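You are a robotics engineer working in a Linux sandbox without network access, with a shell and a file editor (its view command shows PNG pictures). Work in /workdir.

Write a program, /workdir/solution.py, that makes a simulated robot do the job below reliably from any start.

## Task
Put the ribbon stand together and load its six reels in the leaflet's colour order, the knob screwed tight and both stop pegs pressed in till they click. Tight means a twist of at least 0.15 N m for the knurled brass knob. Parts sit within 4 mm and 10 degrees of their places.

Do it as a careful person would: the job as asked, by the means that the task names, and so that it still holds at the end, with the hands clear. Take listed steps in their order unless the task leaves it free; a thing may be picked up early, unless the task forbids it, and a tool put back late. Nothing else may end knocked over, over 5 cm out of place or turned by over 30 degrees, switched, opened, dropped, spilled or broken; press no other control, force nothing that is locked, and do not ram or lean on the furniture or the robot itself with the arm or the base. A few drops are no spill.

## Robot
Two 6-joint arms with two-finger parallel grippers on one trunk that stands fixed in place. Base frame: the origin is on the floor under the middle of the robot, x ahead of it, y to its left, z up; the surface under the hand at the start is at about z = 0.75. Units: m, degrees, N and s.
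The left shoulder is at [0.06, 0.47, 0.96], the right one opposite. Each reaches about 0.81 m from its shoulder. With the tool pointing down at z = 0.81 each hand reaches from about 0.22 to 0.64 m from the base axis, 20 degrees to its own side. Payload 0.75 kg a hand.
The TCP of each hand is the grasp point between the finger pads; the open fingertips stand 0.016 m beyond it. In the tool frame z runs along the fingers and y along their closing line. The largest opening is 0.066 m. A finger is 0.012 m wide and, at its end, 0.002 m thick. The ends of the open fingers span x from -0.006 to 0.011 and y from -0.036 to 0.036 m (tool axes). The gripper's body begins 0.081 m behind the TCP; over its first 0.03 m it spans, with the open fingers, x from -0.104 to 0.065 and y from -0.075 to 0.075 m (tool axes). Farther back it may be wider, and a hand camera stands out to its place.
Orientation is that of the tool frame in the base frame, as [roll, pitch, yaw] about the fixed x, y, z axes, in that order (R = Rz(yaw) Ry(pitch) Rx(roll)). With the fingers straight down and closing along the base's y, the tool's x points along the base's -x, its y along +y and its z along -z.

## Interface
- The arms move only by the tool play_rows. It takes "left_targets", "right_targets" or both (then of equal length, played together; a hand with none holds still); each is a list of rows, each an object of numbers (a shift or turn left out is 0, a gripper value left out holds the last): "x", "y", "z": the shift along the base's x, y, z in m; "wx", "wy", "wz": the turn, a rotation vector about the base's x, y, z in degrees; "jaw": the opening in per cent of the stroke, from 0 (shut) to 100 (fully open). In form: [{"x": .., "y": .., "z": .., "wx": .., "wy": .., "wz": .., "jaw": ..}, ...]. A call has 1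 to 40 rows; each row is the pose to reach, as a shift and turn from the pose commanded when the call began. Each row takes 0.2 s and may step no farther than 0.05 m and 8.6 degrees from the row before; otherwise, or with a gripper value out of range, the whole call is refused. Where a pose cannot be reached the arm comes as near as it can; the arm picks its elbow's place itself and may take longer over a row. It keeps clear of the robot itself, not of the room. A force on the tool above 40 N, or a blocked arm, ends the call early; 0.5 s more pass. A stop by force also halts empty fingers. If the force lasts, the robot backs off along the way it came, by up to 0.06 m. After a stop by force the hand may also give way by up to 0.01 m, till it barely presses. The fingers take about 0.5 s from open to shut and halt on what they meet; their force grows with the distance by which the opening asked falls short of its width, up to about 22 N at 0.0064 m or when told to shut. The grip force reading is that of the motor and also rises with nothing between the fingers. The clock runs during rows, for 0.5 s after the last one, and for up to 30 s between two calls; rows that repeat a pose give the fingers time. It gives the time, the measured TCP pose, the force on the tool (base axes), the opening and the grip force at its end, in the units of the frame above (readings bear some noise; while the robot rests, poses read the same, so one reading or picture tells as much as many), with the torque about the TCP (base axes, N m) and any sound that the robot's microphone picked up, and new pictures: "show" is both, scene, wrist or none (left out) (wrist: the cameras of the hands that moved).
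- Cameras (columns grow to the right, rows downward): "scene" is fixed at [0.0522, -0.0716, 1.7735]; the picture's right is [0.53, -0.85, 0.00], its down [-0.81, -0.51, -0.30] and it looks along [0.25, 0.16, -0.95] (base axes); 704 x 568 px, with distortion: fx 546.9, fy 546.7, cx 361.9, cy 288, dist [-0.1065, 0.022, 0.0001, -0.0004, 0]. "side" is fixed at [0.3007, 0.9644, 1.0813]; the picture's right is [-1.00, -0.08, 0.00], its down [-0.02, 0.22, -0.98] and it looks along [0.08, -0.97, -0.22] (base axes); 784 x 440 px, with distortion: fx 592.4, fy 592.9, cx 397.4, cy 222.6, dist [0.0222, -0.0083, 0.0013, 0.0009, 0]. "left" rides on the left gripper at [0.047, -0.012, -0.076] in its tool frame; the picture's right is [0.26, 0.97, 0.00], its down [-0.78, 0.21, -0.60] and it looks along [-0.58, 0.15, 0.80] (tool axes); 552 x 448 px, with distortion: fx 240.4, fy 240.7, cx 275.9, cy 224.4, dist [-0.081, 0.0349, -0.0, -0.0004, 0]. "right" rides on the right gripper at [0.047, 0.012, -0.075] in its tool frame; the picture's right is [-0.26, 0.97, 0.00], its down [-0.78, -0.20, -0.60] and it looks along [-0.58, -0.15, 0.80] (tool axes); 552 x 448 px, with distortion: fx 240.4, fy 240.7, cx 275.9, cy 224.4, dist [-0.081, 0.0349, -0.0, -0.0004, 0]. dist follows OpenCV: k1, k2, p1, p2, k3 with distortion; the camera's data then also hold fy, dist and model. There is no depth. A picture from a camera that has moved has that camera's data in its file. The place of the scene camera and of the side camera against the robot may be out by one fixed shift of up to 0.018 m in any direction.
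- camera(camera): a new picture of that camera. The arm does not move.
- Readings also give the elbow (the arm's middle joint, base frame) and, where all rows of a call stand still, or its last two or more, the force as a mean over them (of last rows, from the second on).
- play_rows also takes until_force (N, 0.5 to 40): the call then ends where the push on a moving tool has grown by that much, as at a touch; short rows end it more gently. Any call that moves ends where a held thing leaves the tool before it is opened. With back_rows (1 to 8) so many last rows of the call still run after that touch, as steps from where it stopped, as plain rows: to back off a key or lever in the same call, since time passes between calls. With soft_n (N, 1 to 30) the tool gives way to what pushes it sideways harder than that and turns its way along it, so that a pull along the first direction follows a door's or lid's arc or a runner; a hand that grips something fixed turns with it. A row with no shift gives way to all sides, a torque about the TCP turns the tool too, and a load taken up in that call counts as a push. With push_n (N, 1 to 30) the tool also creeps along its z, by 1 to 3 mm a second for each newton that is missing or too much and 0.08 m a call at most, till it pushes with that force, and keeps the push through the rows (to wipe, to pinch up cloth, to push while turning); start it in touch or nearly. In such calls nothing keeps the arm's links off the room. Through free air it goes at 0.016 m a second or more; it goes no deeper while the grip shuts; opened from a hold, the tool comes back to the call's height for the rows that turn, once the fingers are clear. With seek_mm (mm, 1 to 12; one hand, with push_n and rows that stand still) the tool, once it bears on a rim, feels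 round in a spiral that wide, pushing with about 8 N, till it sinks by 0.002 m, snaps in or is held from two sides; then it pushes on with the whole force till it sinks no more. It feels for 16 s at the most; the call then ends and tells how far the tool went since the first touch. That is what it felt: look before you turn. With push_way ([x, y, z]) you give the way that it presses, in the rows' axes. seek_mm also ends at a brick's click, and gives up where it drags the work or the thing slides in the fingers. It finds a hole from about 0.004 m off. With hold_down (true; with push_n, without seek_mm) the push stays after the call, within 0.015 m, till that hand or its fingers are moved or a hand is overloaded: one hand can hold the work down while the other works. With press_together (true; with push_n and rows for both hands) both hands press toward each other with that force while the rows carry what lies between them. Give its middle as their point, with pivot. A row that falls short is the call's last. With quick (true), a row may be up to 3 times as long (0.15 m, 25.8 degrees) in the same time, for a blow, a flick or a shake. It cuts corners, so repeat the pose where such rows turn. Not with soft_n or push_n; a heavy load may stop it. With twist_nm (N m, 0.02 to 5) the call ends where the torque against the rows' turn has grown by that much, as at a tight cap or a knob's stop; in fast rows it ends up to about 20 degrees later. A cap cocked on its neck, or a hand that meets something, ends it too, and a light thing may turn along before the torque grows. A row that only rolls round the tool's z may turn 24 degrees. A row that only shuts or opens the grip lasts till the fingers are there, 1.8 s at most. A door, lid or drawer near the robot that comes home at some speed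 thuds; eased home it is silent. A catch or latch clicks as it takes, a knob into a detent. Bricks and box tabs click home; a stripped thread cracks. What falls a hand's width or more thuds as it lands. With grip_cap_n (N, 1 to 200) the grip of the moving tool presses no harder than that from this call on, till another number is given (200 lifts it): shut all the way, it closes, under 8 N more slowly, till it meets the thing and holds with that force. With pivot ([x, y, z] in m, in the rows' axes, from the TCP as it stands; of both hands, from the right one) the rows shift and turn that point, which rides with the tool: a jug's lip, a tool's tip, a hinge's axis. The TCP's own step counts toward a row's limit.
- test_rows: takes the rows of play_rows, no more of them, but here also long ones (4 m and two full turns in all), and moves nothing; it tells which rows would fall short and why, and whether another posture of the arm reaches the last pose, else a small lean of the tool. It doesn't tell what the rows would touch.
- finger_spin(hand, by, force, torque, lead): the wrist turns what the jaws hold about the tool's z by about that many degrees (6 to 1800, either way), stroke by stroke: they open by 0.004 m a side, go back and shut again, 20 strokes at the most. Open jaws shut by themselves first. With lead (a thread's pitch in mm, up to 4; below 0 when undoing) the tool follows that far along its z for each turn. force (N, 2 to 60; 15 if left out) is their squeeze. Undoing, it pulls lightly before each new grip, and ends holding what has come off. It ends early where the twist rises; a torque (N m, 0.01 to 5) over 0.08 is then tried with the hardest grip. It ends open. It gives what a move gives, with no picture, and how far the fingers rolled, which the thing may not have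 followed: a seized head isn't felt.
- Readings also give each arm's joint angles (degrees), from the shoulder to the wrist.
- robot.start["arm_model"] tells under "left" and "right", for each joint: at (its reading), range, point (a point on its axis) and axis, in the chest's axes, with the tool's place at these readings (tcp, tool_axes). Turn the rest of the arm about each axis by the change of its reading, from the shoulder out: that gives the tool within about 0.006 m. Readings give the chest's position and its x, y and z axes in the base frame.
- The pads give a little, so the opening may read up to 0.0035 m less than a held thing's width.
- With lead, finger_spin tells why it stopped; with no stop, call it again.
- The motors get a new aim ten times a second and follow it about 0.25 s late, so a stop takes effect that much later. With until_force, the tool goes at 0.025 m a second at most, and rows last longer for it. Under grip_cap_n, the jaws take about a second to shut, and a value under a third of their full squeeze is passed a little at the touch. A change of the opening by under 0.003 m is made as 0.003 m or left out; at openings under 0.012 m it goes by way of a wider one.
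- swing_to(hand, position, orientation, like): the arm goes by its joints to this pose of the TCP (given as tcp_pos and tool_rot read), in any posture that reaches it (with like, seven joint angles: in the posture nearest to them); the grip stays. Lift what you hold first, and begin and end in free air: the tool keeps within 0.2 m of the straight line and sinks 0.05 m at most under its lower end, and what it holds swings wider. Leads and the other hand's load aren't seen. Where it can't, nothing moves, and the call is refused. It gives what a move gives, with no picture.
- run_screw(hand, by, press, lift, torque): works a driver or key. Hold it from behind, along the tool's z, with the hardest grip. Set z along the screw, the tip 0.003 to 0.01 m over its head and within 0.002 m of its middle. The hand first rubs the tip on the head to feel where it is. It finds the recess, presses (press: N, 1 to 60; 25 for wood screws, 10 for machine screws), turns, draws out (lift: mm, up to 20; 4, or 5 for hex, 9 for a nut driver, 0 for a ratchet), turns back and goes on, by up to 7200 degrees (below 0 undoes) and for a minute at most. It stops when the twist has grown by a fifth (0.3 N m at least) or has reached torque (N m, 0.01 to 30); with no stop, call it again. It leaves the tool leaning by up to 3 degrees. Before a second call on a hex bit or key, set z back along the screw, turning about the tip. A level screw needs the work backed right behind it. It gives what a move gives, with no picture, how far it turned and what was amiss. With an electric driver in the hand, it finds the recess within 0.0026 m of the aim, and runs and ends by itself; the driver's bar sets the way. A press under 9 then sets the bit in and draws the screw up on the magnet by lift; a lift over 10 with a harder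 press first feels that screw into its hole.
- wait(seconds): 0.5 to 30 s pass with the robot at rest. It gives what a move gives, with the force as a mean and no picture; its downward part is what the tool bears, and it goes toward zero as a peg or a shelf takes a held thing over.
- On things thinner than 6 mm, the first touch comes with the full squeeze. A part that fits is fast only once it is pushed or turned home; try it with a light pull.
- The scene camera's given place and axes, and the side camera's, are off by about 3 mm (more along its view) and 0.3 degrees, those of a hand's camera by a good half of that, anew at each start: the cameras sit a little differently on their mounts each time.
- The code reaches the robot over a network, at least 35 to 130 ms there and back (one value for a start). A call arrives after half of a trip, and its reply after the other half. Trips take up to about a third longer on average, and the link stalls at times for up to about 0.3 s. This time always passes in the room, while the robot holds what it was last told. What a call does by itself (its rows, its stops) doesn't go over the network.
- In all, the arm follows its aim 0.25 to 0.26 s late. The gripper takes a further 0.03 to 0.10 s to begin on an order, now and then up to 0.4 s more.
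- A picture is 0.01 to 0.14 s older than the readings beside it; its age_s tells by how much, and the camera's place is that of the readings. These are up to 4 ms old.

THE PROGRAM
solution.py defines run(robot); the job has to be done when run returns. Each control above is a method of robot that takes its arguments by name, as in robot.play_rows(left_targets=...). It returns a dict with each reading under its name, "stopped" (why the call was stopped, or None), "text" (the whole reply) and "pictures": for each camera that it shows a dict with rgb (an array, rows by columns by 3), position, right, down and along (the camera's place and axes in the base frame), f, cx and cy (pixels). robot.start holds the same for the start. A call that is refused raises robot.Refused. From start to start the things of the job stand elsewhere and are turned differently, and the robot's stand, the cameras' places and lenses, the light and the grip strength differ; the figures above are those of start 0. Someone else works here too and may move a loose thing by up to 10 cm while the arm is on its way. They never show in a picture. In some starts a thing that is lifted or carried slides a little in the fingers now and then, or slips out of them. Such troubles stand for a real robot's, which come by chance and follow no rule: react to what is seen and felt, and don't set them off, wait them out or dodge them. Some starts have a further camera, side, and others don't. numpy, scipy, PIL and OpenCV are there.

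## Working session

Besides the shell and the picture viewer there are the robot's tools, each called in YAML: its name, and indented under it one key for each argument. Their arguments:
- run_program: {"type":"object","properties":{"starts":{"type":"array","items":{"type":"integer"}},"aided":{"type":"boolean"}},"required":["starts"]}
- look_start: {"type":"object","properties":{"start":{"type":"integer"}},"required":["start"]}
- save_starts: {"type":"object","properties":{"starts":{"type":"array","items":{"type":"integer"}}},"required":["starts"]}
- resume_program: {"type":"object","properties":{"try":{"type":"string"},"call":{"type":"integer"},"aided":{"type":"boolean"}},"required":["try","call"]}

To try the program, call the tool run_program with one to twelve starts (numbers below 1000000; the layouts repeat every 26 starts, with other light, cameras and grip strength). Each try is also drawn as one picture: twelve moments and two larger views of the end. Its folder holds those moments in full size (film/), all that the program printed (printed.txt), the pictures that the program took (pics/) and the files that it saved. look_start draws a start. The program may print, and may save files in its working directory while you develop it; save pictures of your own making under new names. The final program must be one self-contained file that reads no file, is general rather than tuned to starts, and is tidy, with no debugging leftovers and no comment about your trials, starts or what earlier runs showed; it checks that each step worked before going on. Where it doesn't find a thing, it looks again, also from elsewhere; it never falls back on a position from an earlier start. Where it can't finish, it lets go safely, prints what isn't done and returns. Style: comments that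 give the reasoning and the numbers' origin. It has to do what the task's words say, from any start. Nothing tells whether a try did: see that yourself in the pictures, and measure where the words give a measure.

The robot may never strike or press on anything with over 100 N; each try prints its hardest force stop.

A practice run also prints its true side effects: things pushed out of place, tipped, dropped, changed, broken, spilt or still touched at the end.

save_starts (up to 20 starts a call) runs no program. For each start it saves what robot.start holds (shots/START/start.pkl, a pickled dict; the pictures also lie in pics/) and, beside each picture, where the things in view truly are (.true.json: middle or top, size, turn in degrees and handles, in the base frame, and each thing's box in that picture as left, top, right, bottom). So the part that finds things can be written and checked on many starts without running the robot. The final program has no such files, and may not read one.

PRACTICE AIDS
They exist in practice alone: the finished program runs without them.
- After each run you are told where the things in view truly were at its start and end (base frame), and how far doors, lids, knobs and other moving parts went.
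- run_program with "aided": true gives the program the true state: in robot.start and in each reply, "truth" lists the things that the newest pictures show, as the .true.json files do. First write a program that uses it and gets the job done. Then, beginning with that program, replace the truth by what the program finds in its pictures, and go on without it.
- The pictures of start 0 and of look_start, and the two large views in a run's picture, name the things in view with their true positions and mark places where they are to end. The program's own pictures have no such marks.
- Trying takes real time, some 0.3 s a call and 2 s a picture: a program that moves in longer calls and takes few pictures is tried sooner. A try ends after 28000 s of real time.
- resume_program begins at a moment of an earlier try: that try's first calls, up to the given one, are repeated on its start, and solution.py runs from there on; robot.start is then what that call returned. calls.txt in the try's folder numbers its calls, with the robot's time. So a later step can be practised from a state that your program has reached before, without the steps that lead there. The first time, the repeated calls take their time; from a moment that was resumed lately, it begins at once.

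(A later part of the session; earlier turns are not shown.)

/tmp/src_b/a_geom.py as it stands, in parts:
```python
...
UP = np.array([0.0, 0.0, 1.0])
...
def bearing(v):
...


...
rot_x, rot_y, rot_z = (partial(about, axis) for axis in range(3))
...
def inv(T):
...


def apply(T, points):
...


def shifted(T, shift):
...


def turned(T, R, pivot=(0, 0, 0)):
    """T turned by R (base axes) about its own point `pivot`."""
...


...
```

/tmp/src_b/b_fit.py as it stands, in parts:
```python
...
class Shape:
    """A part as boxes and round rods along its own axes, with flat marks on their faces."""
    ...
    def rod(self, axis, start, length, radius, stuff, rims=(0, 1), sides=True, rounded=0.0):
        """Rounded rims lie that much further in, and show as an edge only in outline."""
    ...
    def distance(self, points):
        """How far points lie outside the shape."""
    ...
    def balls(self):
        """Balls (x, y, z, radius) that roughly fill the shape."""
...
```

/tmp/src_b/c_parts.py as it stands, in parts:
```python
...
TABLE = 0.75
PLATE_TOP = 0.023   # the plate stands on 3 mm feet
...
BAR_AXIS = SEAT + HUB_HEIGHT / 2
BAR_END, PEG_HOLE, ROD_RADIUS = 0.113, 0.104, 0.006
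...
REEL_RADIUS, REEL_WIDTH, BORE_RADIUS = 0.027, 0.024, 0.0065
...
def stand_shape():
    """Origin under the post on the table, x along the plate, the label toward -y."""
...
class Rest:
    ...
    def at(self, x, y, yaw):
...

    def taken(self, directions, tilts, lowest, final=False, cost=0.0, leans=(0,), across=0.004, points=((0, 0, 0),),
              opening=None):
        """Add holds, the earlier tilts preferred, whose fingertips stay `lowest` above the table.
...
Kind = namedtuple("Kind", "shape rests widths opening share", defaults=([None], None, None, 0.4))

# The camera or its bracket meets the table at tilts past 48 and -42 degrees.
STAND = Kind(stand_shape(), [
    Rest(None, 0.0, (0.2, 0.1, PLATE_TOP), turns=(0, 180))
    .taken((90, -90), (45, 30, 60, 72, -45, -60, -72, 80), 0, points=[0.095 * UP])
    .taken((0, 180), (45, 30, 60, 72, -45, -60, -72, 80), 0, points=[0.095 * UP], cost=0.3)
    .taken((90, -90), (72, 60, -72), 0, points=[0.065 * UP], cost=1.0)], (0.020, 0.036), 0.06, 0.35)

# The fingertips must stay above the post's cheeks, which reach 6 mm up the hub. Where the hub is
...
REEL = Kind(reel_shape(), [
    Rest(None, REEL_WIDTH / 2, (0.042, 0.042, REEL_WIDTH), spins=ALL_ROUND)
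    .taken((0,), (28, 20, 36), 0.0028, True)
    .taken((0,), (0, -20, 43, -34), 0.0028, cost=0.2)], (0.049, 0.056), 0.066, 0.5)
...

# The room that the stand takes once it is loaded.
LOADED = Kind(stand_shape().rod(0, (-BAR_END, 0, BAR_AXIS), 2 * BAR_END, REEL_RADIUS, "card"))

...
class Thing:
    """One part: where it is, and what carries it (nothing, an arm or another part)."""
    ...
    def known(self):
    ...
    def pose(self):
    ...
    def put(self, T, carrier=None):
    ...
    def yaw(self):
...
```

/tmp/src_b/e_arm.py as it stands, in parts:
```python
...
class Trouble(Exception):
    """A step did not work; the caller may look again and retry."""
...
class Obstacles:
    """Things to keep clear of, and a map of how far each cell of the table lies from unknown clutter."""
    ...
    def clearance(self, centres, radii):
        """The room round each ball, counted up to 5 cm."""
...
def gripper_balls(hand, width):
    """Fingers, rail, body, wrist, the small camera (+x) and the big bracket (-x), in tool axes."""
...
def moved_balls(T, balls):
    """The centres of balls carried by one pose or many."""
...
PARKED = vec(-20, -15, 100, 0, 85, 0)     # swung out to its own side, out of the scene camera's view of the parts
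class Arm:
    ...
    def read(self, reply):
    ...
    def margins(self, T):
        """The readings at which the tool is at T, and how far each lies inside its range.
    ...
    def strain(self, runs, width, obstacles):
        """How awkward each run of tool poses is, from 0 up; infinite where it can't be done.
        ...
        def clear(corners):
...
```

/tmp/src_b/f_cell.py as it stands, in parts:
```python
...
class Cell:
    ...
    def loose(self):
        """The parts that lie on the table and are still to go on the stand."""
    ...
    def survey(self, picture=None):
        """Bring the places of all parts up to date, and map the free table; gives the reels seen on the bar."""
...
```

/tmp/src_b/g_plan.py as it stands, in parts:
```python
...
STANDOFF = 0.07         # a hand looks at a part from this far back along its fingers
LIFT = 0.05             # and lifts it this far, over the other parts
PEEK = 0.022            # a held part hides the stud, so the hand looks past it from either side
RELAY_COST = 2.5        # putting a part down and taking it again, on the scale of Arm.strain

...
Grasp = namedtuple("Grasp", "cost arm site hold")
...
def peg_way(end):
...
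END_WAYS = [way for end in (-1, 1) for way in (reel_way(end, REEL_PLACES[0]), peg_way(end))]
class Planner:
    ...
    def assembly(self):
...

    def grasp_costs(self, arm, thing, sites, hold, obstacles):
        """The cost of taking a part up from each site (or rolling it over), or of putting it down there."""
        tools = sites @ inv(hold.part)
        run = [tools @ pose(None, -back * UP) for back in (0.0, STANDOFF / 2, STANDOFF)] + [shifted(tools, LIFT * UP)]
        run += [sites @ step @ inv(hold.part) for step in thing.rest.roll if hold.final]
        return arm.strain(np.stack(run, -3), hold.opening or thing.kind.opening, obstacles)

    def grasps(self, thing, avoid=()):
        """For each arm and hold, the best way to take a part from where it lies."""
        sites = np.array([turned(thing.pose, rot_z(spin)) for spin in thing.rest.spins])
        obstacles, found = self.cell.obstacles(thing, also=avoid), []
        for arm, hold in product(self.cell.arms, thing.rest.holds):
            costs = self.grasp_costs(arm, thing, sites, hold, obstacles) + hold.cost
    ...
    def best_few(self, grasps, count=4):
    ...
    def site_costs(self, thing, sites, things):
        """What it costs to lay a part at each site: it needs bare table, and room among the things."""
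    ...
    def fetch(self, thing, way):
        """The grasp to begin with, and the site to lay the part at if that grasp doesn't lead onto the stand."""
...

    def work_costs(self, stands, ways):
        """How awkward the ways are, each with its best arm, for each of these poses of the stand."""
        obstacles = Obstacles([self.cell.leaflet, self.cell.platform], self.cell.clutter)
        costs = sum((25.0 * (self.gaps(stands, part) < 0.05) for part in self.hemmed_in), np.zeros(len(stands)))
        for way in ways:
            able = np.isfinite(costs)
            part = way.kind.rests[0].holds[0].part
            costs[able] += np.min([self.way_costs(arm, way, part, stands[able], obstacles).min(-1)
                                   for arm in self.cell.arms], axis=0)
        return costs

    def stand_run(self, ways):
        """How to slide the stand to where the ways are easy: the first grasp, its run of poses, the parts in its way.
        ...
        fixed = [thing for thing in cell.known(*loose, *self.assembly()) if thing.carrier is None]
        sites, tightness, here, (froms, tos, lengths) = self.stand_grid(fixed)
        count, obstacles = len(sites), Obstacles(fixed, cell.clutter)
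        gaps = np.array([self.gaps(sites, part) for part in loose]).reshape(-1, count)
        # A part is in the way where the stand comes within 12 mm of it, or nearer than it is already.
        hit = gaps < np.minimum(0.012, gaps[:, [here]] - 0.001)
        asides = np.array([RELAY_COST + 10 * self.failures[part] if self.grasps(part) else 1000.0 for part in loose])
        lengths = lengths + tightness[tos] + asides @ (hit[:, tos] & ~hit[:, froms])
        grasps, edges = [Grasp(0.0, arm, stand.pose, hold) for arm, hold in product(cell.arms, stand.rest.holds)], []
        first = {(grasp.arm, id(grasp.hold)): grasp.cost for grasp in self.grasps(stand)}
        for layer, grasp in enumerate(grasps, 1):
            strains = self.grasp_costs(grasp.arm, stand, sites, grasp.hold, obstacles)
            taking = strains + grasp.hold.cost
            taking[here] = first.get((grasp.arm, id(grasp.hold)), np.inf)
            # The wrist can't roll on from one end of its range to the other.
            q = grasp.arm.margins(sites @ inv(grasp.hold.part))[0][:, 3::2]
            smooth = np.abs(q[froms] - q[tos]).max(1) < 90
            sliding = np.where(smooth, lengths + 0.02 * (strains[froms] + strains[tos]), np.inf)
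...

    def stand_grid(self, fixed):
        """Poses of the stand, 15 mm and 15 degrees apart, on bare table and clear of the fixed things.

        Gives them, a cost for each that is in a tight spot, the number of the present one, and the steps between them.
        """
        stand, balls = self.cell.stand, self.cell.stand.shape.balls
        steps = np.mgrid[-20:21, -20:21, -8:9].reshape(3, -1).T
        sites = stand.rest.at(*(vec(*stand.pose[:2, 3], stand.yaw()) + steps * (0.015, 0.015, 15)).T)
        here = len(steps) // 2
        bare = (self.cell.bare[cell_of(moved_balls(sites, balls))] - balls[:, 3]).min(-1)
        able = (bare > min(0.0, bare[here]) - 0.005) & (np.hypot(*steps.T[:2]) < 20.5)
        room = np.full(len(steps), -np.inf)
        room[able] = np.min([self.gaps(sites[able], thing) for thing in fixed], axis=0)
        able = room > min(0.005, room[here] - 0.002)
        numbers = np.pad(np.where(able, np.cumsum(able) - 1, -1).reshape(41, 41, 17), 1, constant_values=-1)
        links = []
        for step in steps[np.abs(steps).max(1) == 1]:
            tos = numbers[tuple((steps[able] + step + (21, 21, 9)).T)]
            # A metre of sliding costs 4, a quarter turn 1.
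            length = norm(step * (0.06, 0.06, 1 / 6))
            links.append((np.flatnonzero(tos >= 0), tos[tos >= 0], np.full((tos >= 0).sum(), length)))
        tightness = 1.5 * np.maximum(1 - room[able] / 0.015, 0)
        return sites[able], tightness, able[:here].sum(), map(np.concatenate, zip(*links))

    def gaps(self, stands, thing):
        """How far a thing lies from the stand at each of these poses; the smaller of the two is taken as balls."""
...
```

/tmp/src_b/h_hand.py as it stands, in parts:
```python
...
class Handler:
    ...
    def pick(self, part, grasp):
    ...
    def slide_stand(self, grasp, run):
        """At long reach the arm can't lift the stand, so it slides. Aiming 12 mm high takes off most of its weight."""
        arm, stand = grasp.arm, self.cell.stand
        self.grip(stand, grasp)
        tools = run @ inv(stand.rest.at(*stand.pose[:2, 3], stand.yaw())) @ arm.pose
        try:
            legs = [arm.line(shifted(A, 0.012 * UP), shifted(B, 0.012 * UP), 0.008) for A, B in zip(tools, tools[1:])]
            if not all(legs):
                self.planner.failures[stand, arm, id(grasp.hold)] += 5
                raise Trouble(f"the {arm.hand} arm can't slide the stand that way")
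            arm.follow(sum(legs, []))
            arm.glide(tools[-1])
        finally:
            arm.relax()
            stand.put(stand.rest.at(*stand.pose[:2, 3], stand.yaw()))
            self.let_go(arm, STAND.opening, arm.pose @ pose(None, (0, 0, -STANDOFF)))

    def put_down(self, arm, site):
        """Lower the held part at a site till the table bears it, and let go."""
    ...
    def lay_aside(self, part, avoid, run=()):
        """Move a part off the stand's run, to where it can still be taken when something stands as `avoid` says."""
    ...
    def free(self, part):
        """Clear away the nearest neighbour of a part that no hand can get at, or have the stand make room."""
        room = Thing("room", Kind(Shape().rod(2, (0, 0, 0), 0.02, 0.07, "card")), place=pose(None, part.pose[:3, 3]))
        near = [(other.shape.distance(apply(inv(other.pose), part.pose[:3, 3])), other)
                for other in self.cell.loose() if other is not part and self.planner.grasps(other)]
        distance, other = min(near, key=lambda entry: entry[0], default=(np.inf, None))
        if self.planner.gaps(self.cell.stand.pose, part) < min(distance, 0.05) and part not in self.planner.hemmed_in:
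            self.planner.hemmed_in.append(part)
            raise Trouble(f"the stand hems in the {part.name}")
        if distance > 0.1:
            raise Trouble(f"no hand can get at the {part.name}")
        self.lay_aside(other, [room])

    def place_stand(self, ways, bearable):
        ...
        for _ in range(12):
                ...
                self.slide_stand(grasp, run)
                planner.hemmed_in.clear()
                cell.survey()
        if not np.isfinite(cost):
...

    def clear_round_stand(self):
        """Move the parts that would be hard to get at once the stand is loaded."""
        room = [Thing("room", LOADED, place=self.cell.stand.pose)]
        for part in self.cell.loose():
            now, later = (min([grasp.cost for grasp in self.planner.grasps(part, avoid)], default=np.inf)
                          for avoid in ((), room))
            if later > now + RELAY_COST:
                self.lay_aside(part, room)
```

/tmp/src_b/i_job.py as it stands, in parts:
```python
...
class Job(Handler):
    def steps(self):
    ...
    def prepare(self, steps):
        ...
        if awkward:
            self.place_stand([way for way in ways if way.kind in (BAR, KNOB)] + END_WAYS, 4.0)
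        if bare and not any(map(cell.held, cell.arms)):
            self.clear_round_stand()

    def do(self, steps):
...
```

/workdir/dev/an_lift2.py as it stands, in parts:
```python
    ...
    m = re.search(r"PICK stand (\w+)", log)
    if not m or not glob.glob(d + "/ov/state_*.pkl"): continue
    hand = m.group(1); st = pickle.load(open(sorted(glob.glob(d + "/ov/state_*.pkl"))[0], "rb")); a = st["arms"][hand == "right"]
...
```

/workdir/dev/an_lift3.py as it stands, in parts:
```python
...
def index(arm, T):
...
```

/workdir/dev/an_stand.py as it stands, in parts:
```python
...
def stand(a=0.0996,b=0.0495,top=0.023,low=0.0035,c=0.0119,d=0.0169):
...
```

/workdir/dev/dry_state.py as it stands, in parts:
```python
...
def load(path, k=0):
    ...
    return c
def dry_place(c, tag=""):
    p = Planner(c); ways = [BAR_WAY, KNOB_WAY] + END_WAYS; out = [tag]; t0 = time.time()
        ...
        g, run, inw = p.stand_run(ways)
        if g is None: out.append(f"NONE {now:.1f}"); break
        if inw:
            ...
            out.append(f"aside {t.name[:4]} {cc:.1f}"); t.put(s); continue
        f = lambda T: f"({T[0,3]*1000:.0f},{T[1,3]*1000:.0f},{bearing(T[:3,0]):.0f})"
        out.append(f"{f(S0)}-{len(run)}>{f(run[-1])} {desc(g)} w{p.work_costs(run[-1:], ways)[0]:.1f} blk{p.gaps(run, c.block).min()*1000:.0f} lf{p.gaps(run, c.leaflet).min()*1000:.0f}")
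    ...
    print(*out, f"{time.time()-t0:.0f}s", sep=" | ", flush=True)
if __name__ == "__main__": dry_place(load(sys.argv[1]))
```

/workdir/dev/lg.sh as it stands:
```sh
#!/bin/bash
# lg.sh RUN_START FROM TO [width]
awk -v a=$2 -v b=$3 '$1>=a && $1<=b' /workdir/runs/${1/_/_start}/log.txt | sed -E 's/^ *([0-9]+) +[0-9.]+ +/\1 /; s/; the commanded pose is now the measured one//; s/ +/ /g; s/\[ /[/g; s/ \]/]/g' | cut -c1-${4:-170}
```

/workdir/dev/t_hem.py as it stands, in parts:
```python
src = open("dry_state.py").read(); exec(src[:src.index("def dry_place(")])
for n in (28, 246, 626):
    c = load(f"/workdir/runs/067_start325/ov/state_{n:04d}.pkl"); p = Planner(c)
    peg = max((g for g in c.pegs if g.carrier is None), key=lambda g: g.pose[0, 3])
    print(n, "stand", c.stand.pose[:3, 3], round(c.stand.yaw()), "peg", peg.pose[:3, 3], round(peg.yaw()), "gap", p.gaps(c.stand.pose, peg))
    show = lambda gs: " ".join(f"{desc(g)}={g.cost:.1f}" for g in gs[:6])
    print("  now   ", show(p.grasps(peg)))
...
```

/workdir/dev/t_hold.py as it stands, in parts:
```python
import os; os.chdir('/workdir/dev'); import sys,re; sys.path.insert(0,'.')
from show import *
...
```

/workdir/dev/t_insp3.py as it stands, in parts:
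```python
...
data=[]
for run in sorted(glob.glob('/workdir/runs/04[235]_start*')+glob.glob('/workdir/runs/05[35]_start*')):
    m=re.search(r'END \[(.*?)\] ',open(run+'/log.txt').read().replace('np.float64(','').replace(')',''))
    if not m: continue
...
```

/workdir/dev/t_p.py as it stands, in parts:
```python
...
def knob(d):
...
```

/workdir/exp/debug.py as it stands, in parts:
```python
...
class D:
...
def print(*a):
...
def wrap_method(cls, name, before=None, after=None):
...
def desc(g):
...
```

```bash
cd /workdir; python3 - <<'E'
import sys; sys.path.insert(0,'/workdir/dev'); from sub import sub
sub('src/g_plan.py','''LIFT = 0.05             # and lifts it this far, over the other parts
''','''LIFT = 0.05             # and lifts it this far, over the other parts
EASE = 0.012            # aiming this much too high, the soft arm takes most of the stand's weight
''')
sub('src/g_plan.py','''    def grasp_costs(self, arm, thing, sites, hold, obstacles):
        """The cost of taking a part up from each site (or rolling it over), or of putting it down there."""
        tools = sites @ inv(hold.part)
        run = [tools @ pose(None, -back * UP) for back in (0.0, STANDOFF / 2, STANDOFF)] + [shifted(tools, LIFT * UP)]
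        run += [sites @ step @ inv(hold.part) for step in thing.rest.roll if hold.final]
        return arm.strain(np.stack(run, -3), hold.opening or thing.kind.opening, obstacles)

    def grasps(self, thing, avoid=()):
        """For each arm and hold, the best way to take a part from where it lies."""
        sites = np.array([turned(thing.pose, rot_z(spin)) for spin in thing.rest.spins])
        obstacles, found = self.cell.obstacles(thing, also=avoid), []
''','''    def grasp_run(self, thing, sites, hold):
        """The tool's poses for taking a part up from each site (or rolling it over), or for putting it down there."""
        tools = sites @ inv(hold.part)
        run = [tools @ pose(None, -back * UP) for back in (0.0, STANDOFF / 2, STANDOFF)]
        run += [shifted(tools, (EASE if thing.kind is STAND else LIFT) * UP)]
        return np.stack(run + [sites @ step @ inv(hold.part) for step in thing.rest.roll if hold.final], -3)

    def grasp_costs(self, arm, thing, sites, hold, obstacles):
        return arm.strain(self.grasp_run(thing, sites, hold), hold.opening or thing.kind.opening, obstacles)

    def grasps(self, thing, avoid=(), without=()):
        """For each arm and hold, the best way to take a part from where it lies, with some things more or fewer."""
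        sites = np.array([turned(thing.pose, rot_z(spin)) for spin in thing.rest.spins])
        obstacles, found = self.cell.obstacles(thing, *without, also=avoid), []
''')
sub('src/g_plan.py','''        costs = sum((25.0 * (self.gaps(stands, part) < 0.05) for part in self.hemmed_in), np.zeros(len(stands)))
''','''        costs = sum((25.0 * self.hems_in(stands, part) for part in self.hemmed_in if part in self.cell.loose()),
                    np.zeros(len(stands)))
''')
sub('src/g_plan.py','''    def work_costs(self, stands, ways):
''','''    def hems_in(self, stands, part):
        """Tells for each pose whether the loaded stand leaves under 1 cm of room to all good grasps of the part."""
        tight = np.ones(len(stands), bool)
        for grasp in self.best_few(self.grasps(part, without=self.assembly())):
            q = grasp.arm.margins(self.grasp_run(part, grasp.site, grasp.hold))[0]
            centres, radii = grasp.arm.balls(q, grasp.hold.opening or part.kind.opening)
            rooms = [LOADED.shape.distance(moved_balls(inv(stands[tight]), balls)) - radii for balls in centres]
            tight[tight] = np.min(rooms, axis=(0, 2)) < 0.01
        return tight

    def work_costs(self, stands, ways):
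''')
sub('src/h_hand.py','''        """At long reach the arm can't lift the stand, so it slides. Aiming 12 mm high takes off most of its weight."""''','''        """At long reach the arm can't lift the stand, so it slides."""''')
sub('src/h_hand.py','shifted(A, 0.012 * UP), shifted(B, 0.012 * UP)','shifted(A, EASE * UP), shifted(B, EASE * UP)')
sub('src/h_hand.py','''                planner.hemmed_in.clear()
''','')
sub('src/c_parts.py','''# The room that the stand takes once it is loaded.
LOADED = Kind(stand_shape().rod(0, (-BAR_END, 0, BAR_AXIS), 2 * BAR_END, REEL_RADIUS, "card"))''','''# The room that the stand takes once it is loaded, and 6 mm more, since the work on it shifts it that much.
LOADED = Kind(stand_shape().rod(0, (-BAR_END - 0.006, 0, BAR_AXIS), 2 * BAR_END + 0.012, REEL_RADIUS + 0.006, "card"))''')
E
cd dev; cat > t_hem2.py <<'E'
src = open("dry_state.py").read(); exec(src[:src.index("def dry_place(")])
def last_state(d):
    for f in sorted(glob.glob(d + "/ov/state_*.pkl")):
        if pickle.load(open(f, "rb"))["left"] == 2: return f
runs = sorted(glob.glob("/workdir/runs/05[35]_start*")) + ["/workdir/runs/067_start325", "/workdir/runs/067_start333"]
if __name__ == "__main__":
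  for d in runs:
    f = last_state(d)
    if not f: continue
    c = load(f); p = Planner(c)
    for a in c.arms: a.q = PARKED.copy()
    peg = next(g for g in c.pegs if g.carrier is not c.bar); peg.put(peg.rest.at(0.3, -0.2, 0))
    gs = p.grasps(c.stand)
    g = np.random.default_rng(1); n = bad = free = 0
    while n < 60:
        T = peg.rest.at(c.stand.pose[0, 3] + g.uniform(-.17, .17), c.stand.pose[1, 3] + g.uniform(-.2, .2), g.uniform(0, 360))
        if not np.isfinite(p.site_costs(peg, T[None], c.known(peg))[0]) or T[0, 3] > 0.63: continue
        peg.put(T); n += 1
        if not p.grasps(peg): bad += 1; free += bool(p.grasps(peg, without=p.assembly()))
    print(d[-12:], np.round(c.stand.pose[:2, 3], 2), round(c.stand.yaw()), "dead", bad, "by stand", free, "| stand", " ".join(f"{desc(g)}={g.cost:.1f}" for g in gs[:4]), flush=True)
E
time python3 t_hem2.py
```

```text
053_start208 [0.47 0.14] 90 dead 5 by stand 5 | stand lt72=3.0
053_start209 [0.48 0.14] -97 dead 12 by stand 12 | stand lt72=3.1
053_start211 [0.45 0.1 ] 95 dead 1 by stand 1 | stand lt72=2.9
053_start213 [0.42 0.07] -87 dead 3 by stand 3 | stand lt72=2.9 rt72=4.1
053_start215 [0.41 0.05] -74 dead 3 by stand 3 | stand rt72=3.2
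053_start218 [0.5  0.18] 76 dead 15 by stand 12 | stand lt72=4.3
053_start220 [0.39 0.17] 99 dead 1 by stand 1 | stand 
053_start222 [0.39 0.04] -93 dead 1 by stand 1 | stand 
053_start226 [0.43 0.14] -93 dead 3 by stand 3 | stand lt72=3.0
053_start231 [0.43 0.09] -96 dead 3 by stand 3 | stand lt72=3.1
053_start232 [0.42 0.3 ] 65 dead 0 by stand 0 | stand 
053_start233 [0.45 0.09] 83 dead 8 by stand 8 | stand lt72=3.0
055_start236 [0.42 0.16] -86 dead 2 by stand 2 | stand lt72=3.0
055_start240 [0.37 0.12] 90 dead 0 by stand 0 | stand 
055_start242 [0.45 0.08] -91 dead 1 by stand 1 | stand lt72=3.0
055_start243 [0.43 0.08] -91 dead 6 by stand 6 | stand lt72=3.0
055_start245 [0.47 0.13] 88 dead 5 by stand 5 | stand lt72=3.1
055_start247 [0.45 0.13] -99 dead 2 by stand 2 | stand lt72=3.1
055_start249 [ 0.43 -0.08] -97 dead 7 by stand 6 | stand rt72=2.9 lt72=4.0
055_start250 [0.47 0.12] 79 dead 1 by stand 1 | stand lt72=3.6
055_start251 [ 0.43 -0.09] -103 dead 7 by stand 7 | stand rt72=2.9 lt72=3.8
055_start257 [0.43 0.09] -94 dead 5 by stand 5 | stand lt72=3.0
067_start325 [0.45 0.12] -100 dead 4 by stand 4 | stand lt72=3.2
067_start333 [0.48 0.14] -91 dead 10 by stand 10 | stand lt72=3.1
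real	1m34.742s
user	1m33.497s
sys	0m0.312s
```

```bash
cd /workdir; python3 - <<'E'
import sys; sys.path.insert(0,'/workdir/dev'); from sub import sub
sub('src/c_parts.py','''# The camera or its bracket meets the table at tilts past 48 and -42 degrees.
''','''# The camera or its bracket meets the table at tilts past 48 and -42 degrees, unless the hand is up on the post.
# The stand's lowest holds pass under the reels.
''')
sub('src/c_parts.py','''    .taken((90, -90), (72, 60, -72), 0, points=[0.065 * UP], cost=1.0)], (0.020, 0.036), 0.06, 0.35)''',
'''    .taken((90, -90), (72, 60, -72), 0, points=[0.065 * UP], cost=1.0)
    .taken((90, -90), (66, 56, 76), 0, points=[0.05 * UP], cost=1.5)], (0.020, 0.036), 0.06, 0.35)''')
sub('src/g_plan.py','''        grasps, edges = [Grasp(0.0, arm, stand.pose, hold) for arm, hold in product(cell.arms, stand.rest.holds)], []
''','''        grasps, edges = self.stand_grasps(), []
''')
sub('src/g_plan.py','''    def stand_grid(self, fixed):
''','''    def stand_grasps(self):
        """The grasps of the stand, within reach or not, that keep the gripper clear of the parts on it."""
        stand, grasps = self.cell.stand, []
        riders = Obstacles([part for part in self.assembly() if part is not stand], None)
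        for arm, hold in product(self.cell.arms, stand.rest.holds):
            balls = gripper_balls(arm.hand, STAND.opening)
            if riders.clearance(moved_balls(self.grasp_run(stand, stand.pose, hold), balls), balls[:, 3]).min() > 0.001:
                grasps.append(Grasp(0.0, arm, stand.pose, hold))
        return grasps

    def stand_grid(self, fixed):
''')
sub('src/h_hand.py','''        room = Thing("room", Kind(Shape().rod(2, (0, 0, 0), 0.02, 0.07, "card")), place=pose(None, part.pose[:3, 3]))
        near = [(other.shape.distance(apply(inv(other.pose), part.pose[:3, 3])), other)
                for other in self.cell.loose() if other is not part and self.planner.grasps(other)]
        distance, other = min(near, key=lambda entry: entry[0], default=(np.inf, None))
        if self.planner.gaps(self.cell.stand.pose, part) < min(distance, 0.05) and part not in self.planner.hemmed_in:
            self.planner.hemmed_in.append(part)
            raise Trouble(f"the stand hems in the {part.name}")
''','''        planner = self.planner
        room = Thing("room", Kind(Shape().rod(2, (0, 0, 0), 0.02, 0.07, "card")), place=pose(None, part.pose[:3, 3]))
        near = [(other.shape.distance(apply(inv(other.pose), part.pose[:3, 3])), other)
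                for other in self.cell.loose() if other is not part and planner.grasps(other)]
        distance, other = min(near, key=lambda entry: entry[0], default=(np.inf, None))
        # A part that has fallen on the stand's plate would only ride along.
        if part not in planner.hemmed_in and part.pose[2, 3] < TABLE + PLATE_TOP:
            if planner.grasps(part, without=planner.assembly()) and not planner.grasps(part, without=[other]):
                planner.hemmed_in.append(part)
                raise Trouble(f"the stand hems in the {part.name}")
''')
E
cd dev; cat > t_hem3.py <<'E'
src = open("t_hem2.py").read(); exec(src[:src.index("if __name__")])
f3 = lambda T: f"({T[0,3]*1000:.0f},{T[1,3]*1000:.0f},{bearing(T[:3,0]):.0f})"
def cure(c, p, peg):
    out = []; p.hemmed_in = [peg]
    for it in range(8):
        S0 = c.stand.pose; now = p.work_costs(S0[None], END_WAYS)[0]
        if now <= 4: break
        g, run, inw = p.stand_run(END_WAYS)
        if g is None: out.append(f"NONE {now:.1f}"); break
        if inw: out.append("INWAY"); break
        out.append(f"{f3(S0)}-{len(run)}>{f3(run[-1])} {desc(g)}"); c.stand.put(run[-1])
    return out, p.fetch(peg, peg_way(1))[0]
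for d in runs[int(sys.argv[1])::2]:
    f = last_state(d)
    if not f: continue
    c = load(f); p = Planner(c); S = c.stand.pose
    for a in c.arms: a.q = PARKED.copy()
    peg = next(g for g in c.pegs if g.carrier is not c.bar); peg.put(peg.rest.at(0.3, -0.2, 0))
    # the last peg's own spot is bare table
    g = np.random.default_rng(1); n = done = 0
    while n < 60 and done < 2:
        c.stand.put(S)
        T = peg.rest.at(S[0, 3] + g.uniform(-.17, .17), S[1, 3] + g.uniform(-.2, .2), g.uniform(0, 360))
        if not np.isfinite(p.site_costs(peg, T[None], c.known(peg))[0]) or T[0, 3] > 0.63: continue
        peg.put(T); n += 1
        if not p.grasps(peg) and p.grasps(peg, without=p.assembly()):
            t0 = time.time(); out, cost = cure(c, p, peg); done += 1
            print(d[-8:], "peg", np.round(T[:2, 3], 2), *out, f"fetch {cost:.1f} {time.time()-t0:.0f}s", flush=True)
E
(python3 t_hem3.py 0 > /tmp/h0.txt 2>&1 &  python3 t_hem3.py 1 > /tmp/h1.txt 2>&1; wait); cat /tmp/h0.txt /tmp/h1.txt | cut -c1-200
```

```text
start208 peg [0.58 0.1 ] (473,137,90)-11>(473,-13,90) lt66 fetch 6.5 11s
start208 peg [0.57 0.01] (473,137,90)-5>(413,182,90) lt66 fetch 2.2 6s
start211 peg [ 0.52 -0.03] (453,100,95)-3>(423,130,95) lt66 fetch 6.7 7s
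start215 peg [0.52 0.01] (405,49,-74)-9>(420,169,-89) lt66 fetch 7.0 6s
start215 peg [0.52 0.  ] (405,49,-74)-6>(420,124,-89) lt66 fetch 7.1 7s
start220 peg [0.45 0.04] (387,169,99)-3>(387,199,99) lt56 fetch 5.3 7s
start226 peg [0.55 0.1 ] (434,139,-93)-3>(404,154,-93) lt66 fetch 4.1 9s
start226 peg [ 0.59 -0.  ] (434,139,-93)-5>(374,94,-78) lt56 fetch 10.1 7s
start236 peg [0.58 0.02] (420,155,-86)-3>(390,155,-86) lt66 fetch 7.9 7s
start236 peg [0.48 0.03] (420,155,-86)-3>(405,185,-86) lt66 fetch 7.0 8s
start243 peg [0.54 0.04] (432,78,-91)-4>(387,123,-76) lt66 fetch 6.8 7s
start243 peg [0.57 0.05] (432,78,-91)-3>(402,108,-91) lt66 fetch 7.2 8s
start247 peg [0.56 0.09] (450,127,-99)-6>(405,187,-99) lt66 fetch 5.1 7s
start247 peg [0.53 0.1 ] (450,127,-99)-2>(435,112,-84) lt66 fetch 4.7 4s
start250 peg [0.54 0.04] (466,120,79)-7>(376,195,94) lt56 fetch 4.7 10s
start325 peg [0.56 0.09] (453,125,-100)-7>(378,200,-85) lt56 fetch 5.2 8s
start325 peg [0.55 0.  ] (453,125,-100)-5>(468,185,-100) lt66 fetch 7.1 7s
start209 peg [0.59 0.1 ] (481,138,-97)-4>(436,153,-97) lt66 fetch 7.5 5s
start209 peg [0.57 0.18] (481,138,-97)-4>(436,153,-97) lt66 fetch 4.0 5s
start213 peg [0.5  0.14] (425,74,-87)-6>(410,-1,-87) lt66 fetch 4.1 7s
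start213 peg [ 0.5  -0.02] (425,74,-87)-5>(410,134,-87) lt66 fetch 0.7 6s
start218 peg [0.61 0.15] (496,182,76)-17>(451,-58,76) lt66 fetch 4.7 7s
start218 peg [0.59 0.23] (496,182,76)-10>(511,47,91) lt66 fetch 0.2 4s
start222 peg [0.5 0. ] (385,39,-93)-11>(400,189,-93) lt56 fetch 4.2 6s
start231 peg [0.51 0.07] (429,91,-96)-3>(399,106,-81) lt66 fetch 5.1 5s
start231 peg [0.52 0.1 ] (429,91,-96)-4>(384,106,-81) lt66 fetch 5.1 6s
start233 peg [0.56 0.06] (450,92,83)-11>(435,-58,83) lt66 fetch 6.6 8s
start233 peg [0.54 0.14] (450,92,83)-3>(420,122,98) lt66 fetch 0.7 5s
start242 peg [0.52 0.17] (452,81,-91)-4>(422,36,-91) lt66 fetch 4.6 7s
start245 peg [0.58 0.09] (465,128,88)-5>(405,173,88) lt66 fetch 5.5 10s
start245 peg [0.56 0.01] (465,128,88)-4>(420,128,88) lt66 fetch 2.2 3s
start249 peg [ 0.52 -0.03] (428,-76,-97)-14>(413,119,-82) lt66 fetch 6.5 6s
start249 peg [ 0.52 -0.04] (428,-76,-97)-13>(428,104,-82) lt66 fetch 6.3 8s
start251 peg [ 0.52 -0.04] (430,-88,-103)-14>(460,107,-88) lt66 fetch 6.3 5s
start251 peg [ 0.52 -0.05] (430,-88,-103)-14>(460,107,-88) lt66 fetch 6.1 4s
start257 peg [0.52 0.14] (430,93,-94)-3>(400,108,-79) lt66 fetch 3.8 6s
start257 peg [0.52 0.1 ] (430,93,-94)-2>(415,93,-79) lt66 fetch 6.3 9s
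start333 peg [0.59 0.1 ] (478,140,-91)-11>(478,-10,-91) lt66 fetch 6.9 6s
start333 peg [0.58 0.02] (478,140,-91)-12>(388,230,-91) lt56 fetch 5.5 10s
```

```bash
cd /workdir; python3 - <<'E'
import sys; sys.path.insert(0,'/workdir/dev'); from sub import sub
sub('src/h_hand.py','''    def clear_round_stand(self):
        """Move the parts that would be hard to get at once the stand is loaded."""
        room = [Thing("room", LOADED, place=self.cell.stand.pose)]
        for part in self.cell.loose():
            now, later = (min([grasp.cost for grasp in self.planner.grasps(part, avoid)], default=np.inf)
                          for avoid in ((), room))
            if later > now + RELAY_COST:
                self.lay_aside(part, room)
''','''    def clear_round_stand(self, next_name):
        """Move the parts that would be hard to get at once the stand is loaded, but for the one that is next."""
        room = [Thing("room", LOADED, place=self.cell.stand.pose)]
        for part in self.cell.loose():
            if part.known and part.name != next_name and not self.planner.failures[part]:
                now, later = (min([grasp.cost for grasp in self.planner.grasps(part, avoid)], default=np.inf)
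                              for avoid in ((), room))
                if later > now + RELAY_COST:
                    self.lay_aside(part, room)
''')
sub('src/i_job.py','''        if bare and not any(map(cell.held, cell.arms)):
            self.clear_round_stand()
''','''        if any(way.kind is REEL for way in ways) and not any(map(cell.held, cell.arms)):
            self.clear_round_stand(steps[0].name)
''')
E
dev/build.sh exp/debug.py; python3 dev/prep.py 067_start325 626; sed -n 624,629p runs/067_start325/calls.txt | cut -c1-100
```

```text
2922 solution.py
left 2
624 959.0 s swing_to
625 960.4 s play_rows
626 962.2 s play_rows
627 967.0 s play_rows
628 967.8 s play_rows
629 968.0 s camera
```

resume_program:
  try: "067_start325"
  call: 626
  aided: true

```text
start 325: the program ran to its end; ended at 1157 s after 123 calls; force stops 0; side effects: none; picture: runs/068_start325/film.png
truly, at the start (base frame, m): ribbon stand base middle [0.449, 0.12, 0.82], turned -98.0 degrees; cross bar middle [0.271, 0.085, 0.758], turned 108.0 degrees; purple ribbon reel middle [0.302, 0.291, 0.762], turned 132.0 degrees; blue ribbon reel middle [0.521, 0.436, 0.762], turned -2.0 degrees; green ribbon reel middle [0.477, -0.083, 0.762], turned 178.0 degrees; yellow ribbon reel middle [0.528, 0.304, 0.762], turned -8.0 degrees; pink ribbon reel middle [0.287, -0.154, 0.762], turned 77.0 degrees; red ribbon reel middle [0.388, -0.176, 0.762], turned -8.0 degrees; knurled brass knob middle [0.417, -0.076, 0.758], turned 102.0 degrees; stop peg middle [0.277, 0.36, 0.756], turned -144.0 degrees; stop peg middle [0.555, 0.066, 0.756], turned -70.0 degrees; peg block middle [0.35, 0.025, 0.758], turned -90.0 degrees; spacer strip middle [0.37, -0.35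, 0.754], turned -88.0 degrees; ribbon stand leaflet middle [0.692, 0.093, 0.883], turned -90.0 degrees; spacer strip middle [0.37, -0.403, 0.754], turned -91.0 degrees; purple album page middle [0.545, -0.34, 0.77], turned -89.0 degrees
truly, at the end (base frame, m): ribbon stand base middle [0.424, 0.113, 0.82], turned -85.0 degrees; cross bar middle [0.424, 0.112, 0.873], turned 94.0 degrees; purple ribbon reel middle [0.418, 0.192, 0.871], turned -176.0 degrees; blue ribbon reel middle [0.42, 0.166, 0.872], turned 4.0 degrees; green ribbon reel middle [0.422, 0.141, 0.872], turned -176.0 degrees; yellow ribbon reel middle [0.426, 0.085, 0.872], turned -176.0 degrees; pink ribbon reel middle [0.428, 0.06, 0.872], turned -176.0 degrees; red ribbon reel middle [0.43, 0.034, 0.872], turned -177.0 degrees; knurled brass knob middle [0.424, 0.113, 0.889], turned 172.0 degrees; stop peg middle [0.416, 0.216, 0.881], turned 91.0 degrees; stop peg middle [0.432, 0.009, 0.881], turned -80.0 degrees; teal t-shirt middle [0.412, 0.552, 0.772], its own corners (two of the hem, then the upper outer ends) [[0.361, 0.545, 0.755], [0.38, 0.554, 0.752], [0.45, 0.495, 0.751], [0.328, 0.63, 0.751]], the middle of its top edge [0.46, 0.597, 0.752], 23% lying open; album back board middle [0.37, -0.65, 0.788], turned -90.0 degrees; spacer strip middle [0.37, -0.509, 0.754], turned -92.0 degrees; spacer strip middle [0.37, -0.456, 0.754], turned -89.0 degrees; spacer strip middle [0.37, -0.403, 0.754], turned -91.0 degrees
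[632] second stop peg: the stand hems in the stop peg
calls 748 t 1156 cpu 25
```

```bash
cd /workdir; dev/lg.sh 068_325 632 690 150 | head -50; grep END runs/068_start325/log.txt | sed 's/np.float64//g'; ls runs/068_start325/ov | head -12 | tr '\n' ' '
```

```text
632 fit measure_reels stand pic 632 share 0.87 n 208 off [0.7 -1.3 -2.6] [0.4 0. -0.5]
632 survey []
632 !!! second stop peg: the stand hems in the stop peg
632 === STEP second stop peg cpu 3
633 fit measure_reels stand pic 633 share 0.87 n 209 off [0.7 -1.3 -2.6] [0.4 0. -0.5]
633 survey []
633 SLIDE left tilt 66 cost 0.0 at [452.6 124.6 753.] final False steps 3 to [422.6 124.6 750.] -85 from -100
635 travel left 2 miss [0.5 -1. -0.3] q [64.8 30.6 123.4 -111.1 51.8 150.3]
636 fit watch stand pic 636 share 0.70 n 432 off [-0.6 -1.4 -3.] [-0.1 -0.2 -1.]
636 fit watch stand pic 636 share 0.70 n 435 off [0.8 -0.1 0.] [-0.1 -0.4 0.1]
641 settle True 5 [0.4 0.3 0.6] 0.2 q [59.7 35.7 118.2 -117.2 49.4 151.4]
642 fit watch stand pic 642 share 0.63 n 387 off [-1. 0.5 0.4] [-0.1 -0.1 0.8]
642 fit watch stand pic 642 share 0.62 n 360 off [0.1 -0.1 0.1] [-0. -0.1 0.1]
645 settle True 3 [0. -0.1 -0.4] 0.4 q [56.9 39.4 113.1 -118.2 47.5 150.2]
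646 jaw (0.0, 4) 0.0237
650 jaw (0.06,) 0.0599
651 slid [422.1 129.9 750.] -84
653 travel left 2 miss [-1.1 -1.8 1.] q [-19.9 -15.2 100. 0.2 85.3 -0.]
654 fit measure_reels stand pic 654 share 0.86 n 213 off [1.6 0.2 -1.1] [0.5 0.2 -0.4]
654 survey []
654 SLIDE left tilt 66 cost 0.0 at [422.1 129.9 750.] final False steps 2 to [422.1 114.9 750.] -84 from -84
656 travel left 2 miss [-0.1 -0.9 0.] q [73.5 35.8 111.8 -84.3 62.9 140.9]
657 fit watch stand pic 657 share 0.66 n 426 off [0.7 -0.4 -0.2] [-0.1 -0.3 -0.9]
657 fit watch stand pic 657 share 0.67 n 433 off [0.4 0. 0.] [0. -0.2 0.]
662 settle True 5 [-0.2 0.3 0.4] 0.1 q [68. 38.9 110.1 -90.4 59.6 142.1]
663 fit watch stand pic 663 share 0.61 n 381 off [-0.5 0.1 0.1] [-0. -0.3 0.8]
663 fit watch stand pic 663 share 0.61 n 358 off [0.6 0. 0.] [0. -0.3 0.]
666 settle True 3 [0.3 -0.3 0.4] 0.3 q [64.4 42. 106.6 -92.5 58.1 141.8]
667 jaw (0.0, 4) 0.0237
671 jaw (0.06,) 0.0599
672 slid [421.3 118.3 750.] -83
674 travel left 2 miss [-1. -0.6 1.1] q [-20.2 -15.4 100.2 0.4 84.9 -0.3]
675 fit measure_reels stand pic 675 share 0.87 n 210 off [1.1 -0.1 -0.9] [0.4 0.3 -0.6]
675 survey []
675 PICK stop peg left tilt 20 cost 1.6 at [557. 66.2 756.4] final False
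677 travel left 2 miss [-0.8 -0.4 -0.4] q [35. 51.3 54. 13.6 57.1 -41.7]
678 fit watch stop peg pic 678 share 0.86 n 30 off [0.2 -0.5 -1.4] [0.1 0.1 -1.4]
683 settle True 5 [0.1 0.3 -0.5] 0.2 q [35.6 58. 48.6 13.8 55.8 -42.6]
684 fit watch stop peg pic 684 share 0.83 n 37 off [-0.3 1.1 1.4] [-0.1 -0. -1.]
687 settle True 3 [-0.2 -0.4 0.2] 0.2 q [35.9 63.4 42.8 14.3 56.6 -43.4]
688 jaw (0.0, 4) 0.0115
690 fit <genexpr> stop peg pic 690 share 0.63 n 26 off [-0.1 0.7 0.9] [0. 0. -0.]
690 fit <genexpr> stop peg pic 690 share 0.63 n 26 off [-0.1 0.8 0.9] [0. 0. -0.]
690 held stop peg 0.0115 [0.3 0.2 -1.2] [0. -0.3 0.]
690 PUT stop peg [290. -50. 756.5] 0
 748 1156.0 END [(-80.2), (-54.1), (-29.1), (27.1), (52.2), (78.2)] [array([-104.3,   -0.7,    8. ]), array([103.3,   0.8,   8. ])] [  0.   0. 139.] y-103 t0 [  1.   -0.1 123. ] y179 t0
0632.png 0633.png 0636.png 0642.png 0654.png 0657.png 0663.png 0675.png 0678.png 0684.png 0690.png 0692.png 
```

View /workdir/runs/068_start325/film.png

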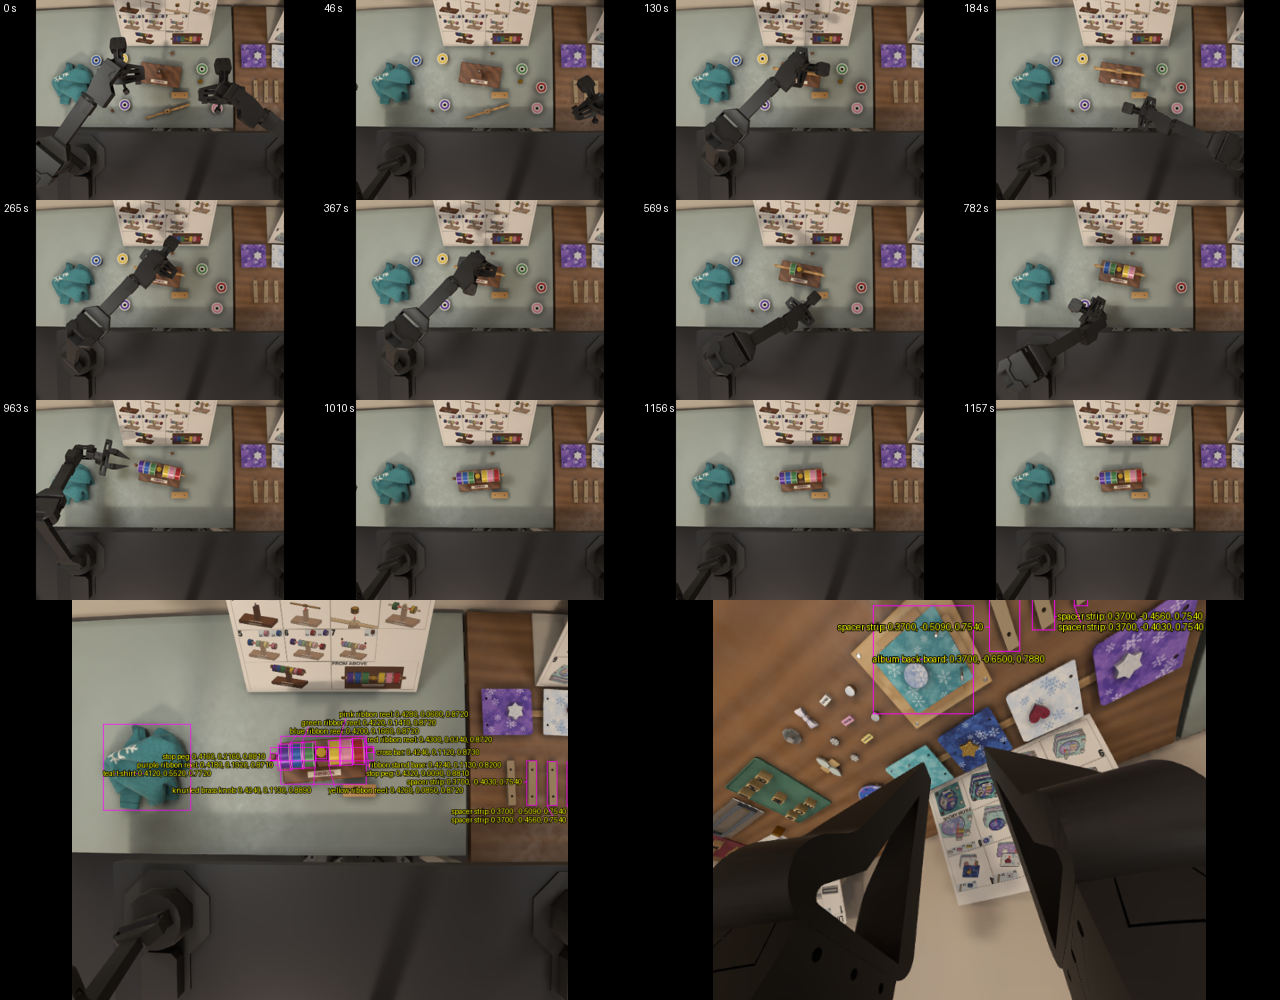

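```bash
cd /workdir; python3 - <<'E'
import sys; sys.path.insert(0,'/workdir/dev'); from sub import sub
s=open('src/g_plan.py').read()
a=s.index('    def hems_in('); b=s.index('    def work_costs(')
s=s[:a]+'''    def hemming(self, stands, part):
        """How badly the loaded stand hems in a part, at each pose: 1 if it leaves the hand 5 mm, 0 from 15 mm on."""
        room = np.full(len(stands), 0.005)
        for grasp in self.best_few(self.grasps(part, without=self.assembly())):
            q = grasp.arm.margins(self.grasp_run(part, grasp.site, grasp.hold))[0]
            centres, radii = grasp.arm.balls(q, grasp.hold.opening or part.kind.opening)
            rooms = [LOADED.shape.distance(apply(inv(stands)[:, None], balls)) - radii for balls in centres]
            room = np.maximum(room, np.min(rooms, axis=(0, 2)))
        return np.maximum(1.5 - room / 0.01, 0)

'''+s[b:]
s=s.replace('apply(inv(stands)[:, None], balls)','moved_balls(inv(stands), balls)')
open('src/g_plan.py','w').write(s)
sub('src/g_plan.py','25.0 * self.hems_in(stands, part)','25.0 * self.hemming(stands, part)')
sub('src/i_job.py','+ END_WAYS, 4.0)','+ END_WAYS, bearable)')
E
cat > exp/hem.py <<'E'


# ---- practice only: lay parts where the loaded stand will hem them in ----
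_clear = Handler.clear_round_stand
def clear(self, name):
    c, p = self.cell, self.planner
    if not c.knob.firm: return _clear(self, name)
    if getattr(D, "hemmed", False): return
    D.hemmed = True
    room = [Thing("room", Kind(stand_shape().rod(0, (-0.095, 0, BAR_AXIS), 0.19, REEL_RADIUS, "card")), place=c.stand.pose)]
    inner = [Thing("room", Kind(stand_shape().rod(0, (-0.066, 0, BAR_AXIS), 0.132, REEL_RADIUS, "card")), place=c.stand.pose)]
    g = np.random.default_rng(int(D.t))
    for part, avoid in ((max(c.pegs, key=lambda t: t.pose[0, 3]), room), (c.reels[c.order[5 * int(g.integers(2))]], inner)):
        if not part.known or (part.kind is REEL and g.random() < 0.3): continue
        grasps, home, S = p.best_few(p.grasps(part)), part.pose, c.stand.pose
        for _ in range(700):
            T = part.rest.at(S[0, 3] + g.uniform(-.15, .16), S[1, 3] + g.uniform(-.15, .15), g.uniform(0, 360))
            if not np.isfinite(p.site_costs(part, T[None], c.known(part))[0]): continue
            ok = [gr for gr in grasps if p.grasp_costs(gr.arm, part, T[None], gr.hold, c.obstacles(part))[0] < 3.5]
            if not ok: continue
            part.put(T); dead = not p.grasps(part, avoid); part.put(home)
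            if dead:
                print("TEST lays", part.name, "at", apply(inv(S), T[:3, 3])[:2] * 1000)
                self.pick(part, ok[0]); self.put_down(ok[0].arm, T); c.survey(); break
Handler.clear_round_stand = clear
wrap_method(Handler, "slide_stand", before=lambda s, g, run: s.cell.knob.firm and print("loaded slide", len(run), sum(r.firm for r in s.cell.reels.values())))
E
dev/build.sh exp/debug.py exp/hem.py; cd dev; sed -i 's/if now <= 4: break/if now <= 20: break/' t_hem3.py; timeout 100 python3 t_hem3.py 0 | cut -c1-160
```

```text
2948 solution.py
start208 peg [0.58 0.1 ] (473,137,90)-11>(473,-13,90) lt66 fetch 6.5 8s
start208 peg [0.57 0.01] (473,137,90)-5>(413,182,90) lt66 fetch 2.2 5s
start211 peg [ 0.52 -0.03] (453,100,95)-3>(423,130,95) lt66 fetch 6.7 5s
start215 peg [0.52 0.01] (405,49,-74)-10>(420,184,-89) lt66 fetch 5.0 5s
start215 peg [0.52 0.  ] (405,49,-74)-6>(420,124,-89) lt66 fetch 7.1 5s
start220 peg [0.45 0.04] (387,169,99)-3>(387,199,99) lt56 fetch 5.3 4s
start226 peg [0.55 0.1 ] (434,139,-93)-4>(389,94,-93) lt66 fetch 4.5 4s
start226 peg [ 0.59 -0.  ] (434,139,-93)-6>(374,64,-78) lt56 fetch 10.2 5s
start236 peg [0.58 0.02] (420,155,-86)-3>(390,155,-86) lt66 fetch 7.9 4s
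start236 peg [0.48 0.03] (420,155,-86)-3>(405,185,-86) lt66 fetch 7.0 4s
start243 peg [0.54 0.04] (432,78,-91)-4>(387,108,-76) lt66 fetch 6.8 5s
start243 peg [0.57 0.05] (432,78,-91)-3>(402,108,-91) lt66 fetch 7.2 5s
start247 peg [0.56 0.09] (450,127,-99)-7>(420,217,-99) lt66 fetch 5.2 6s
```

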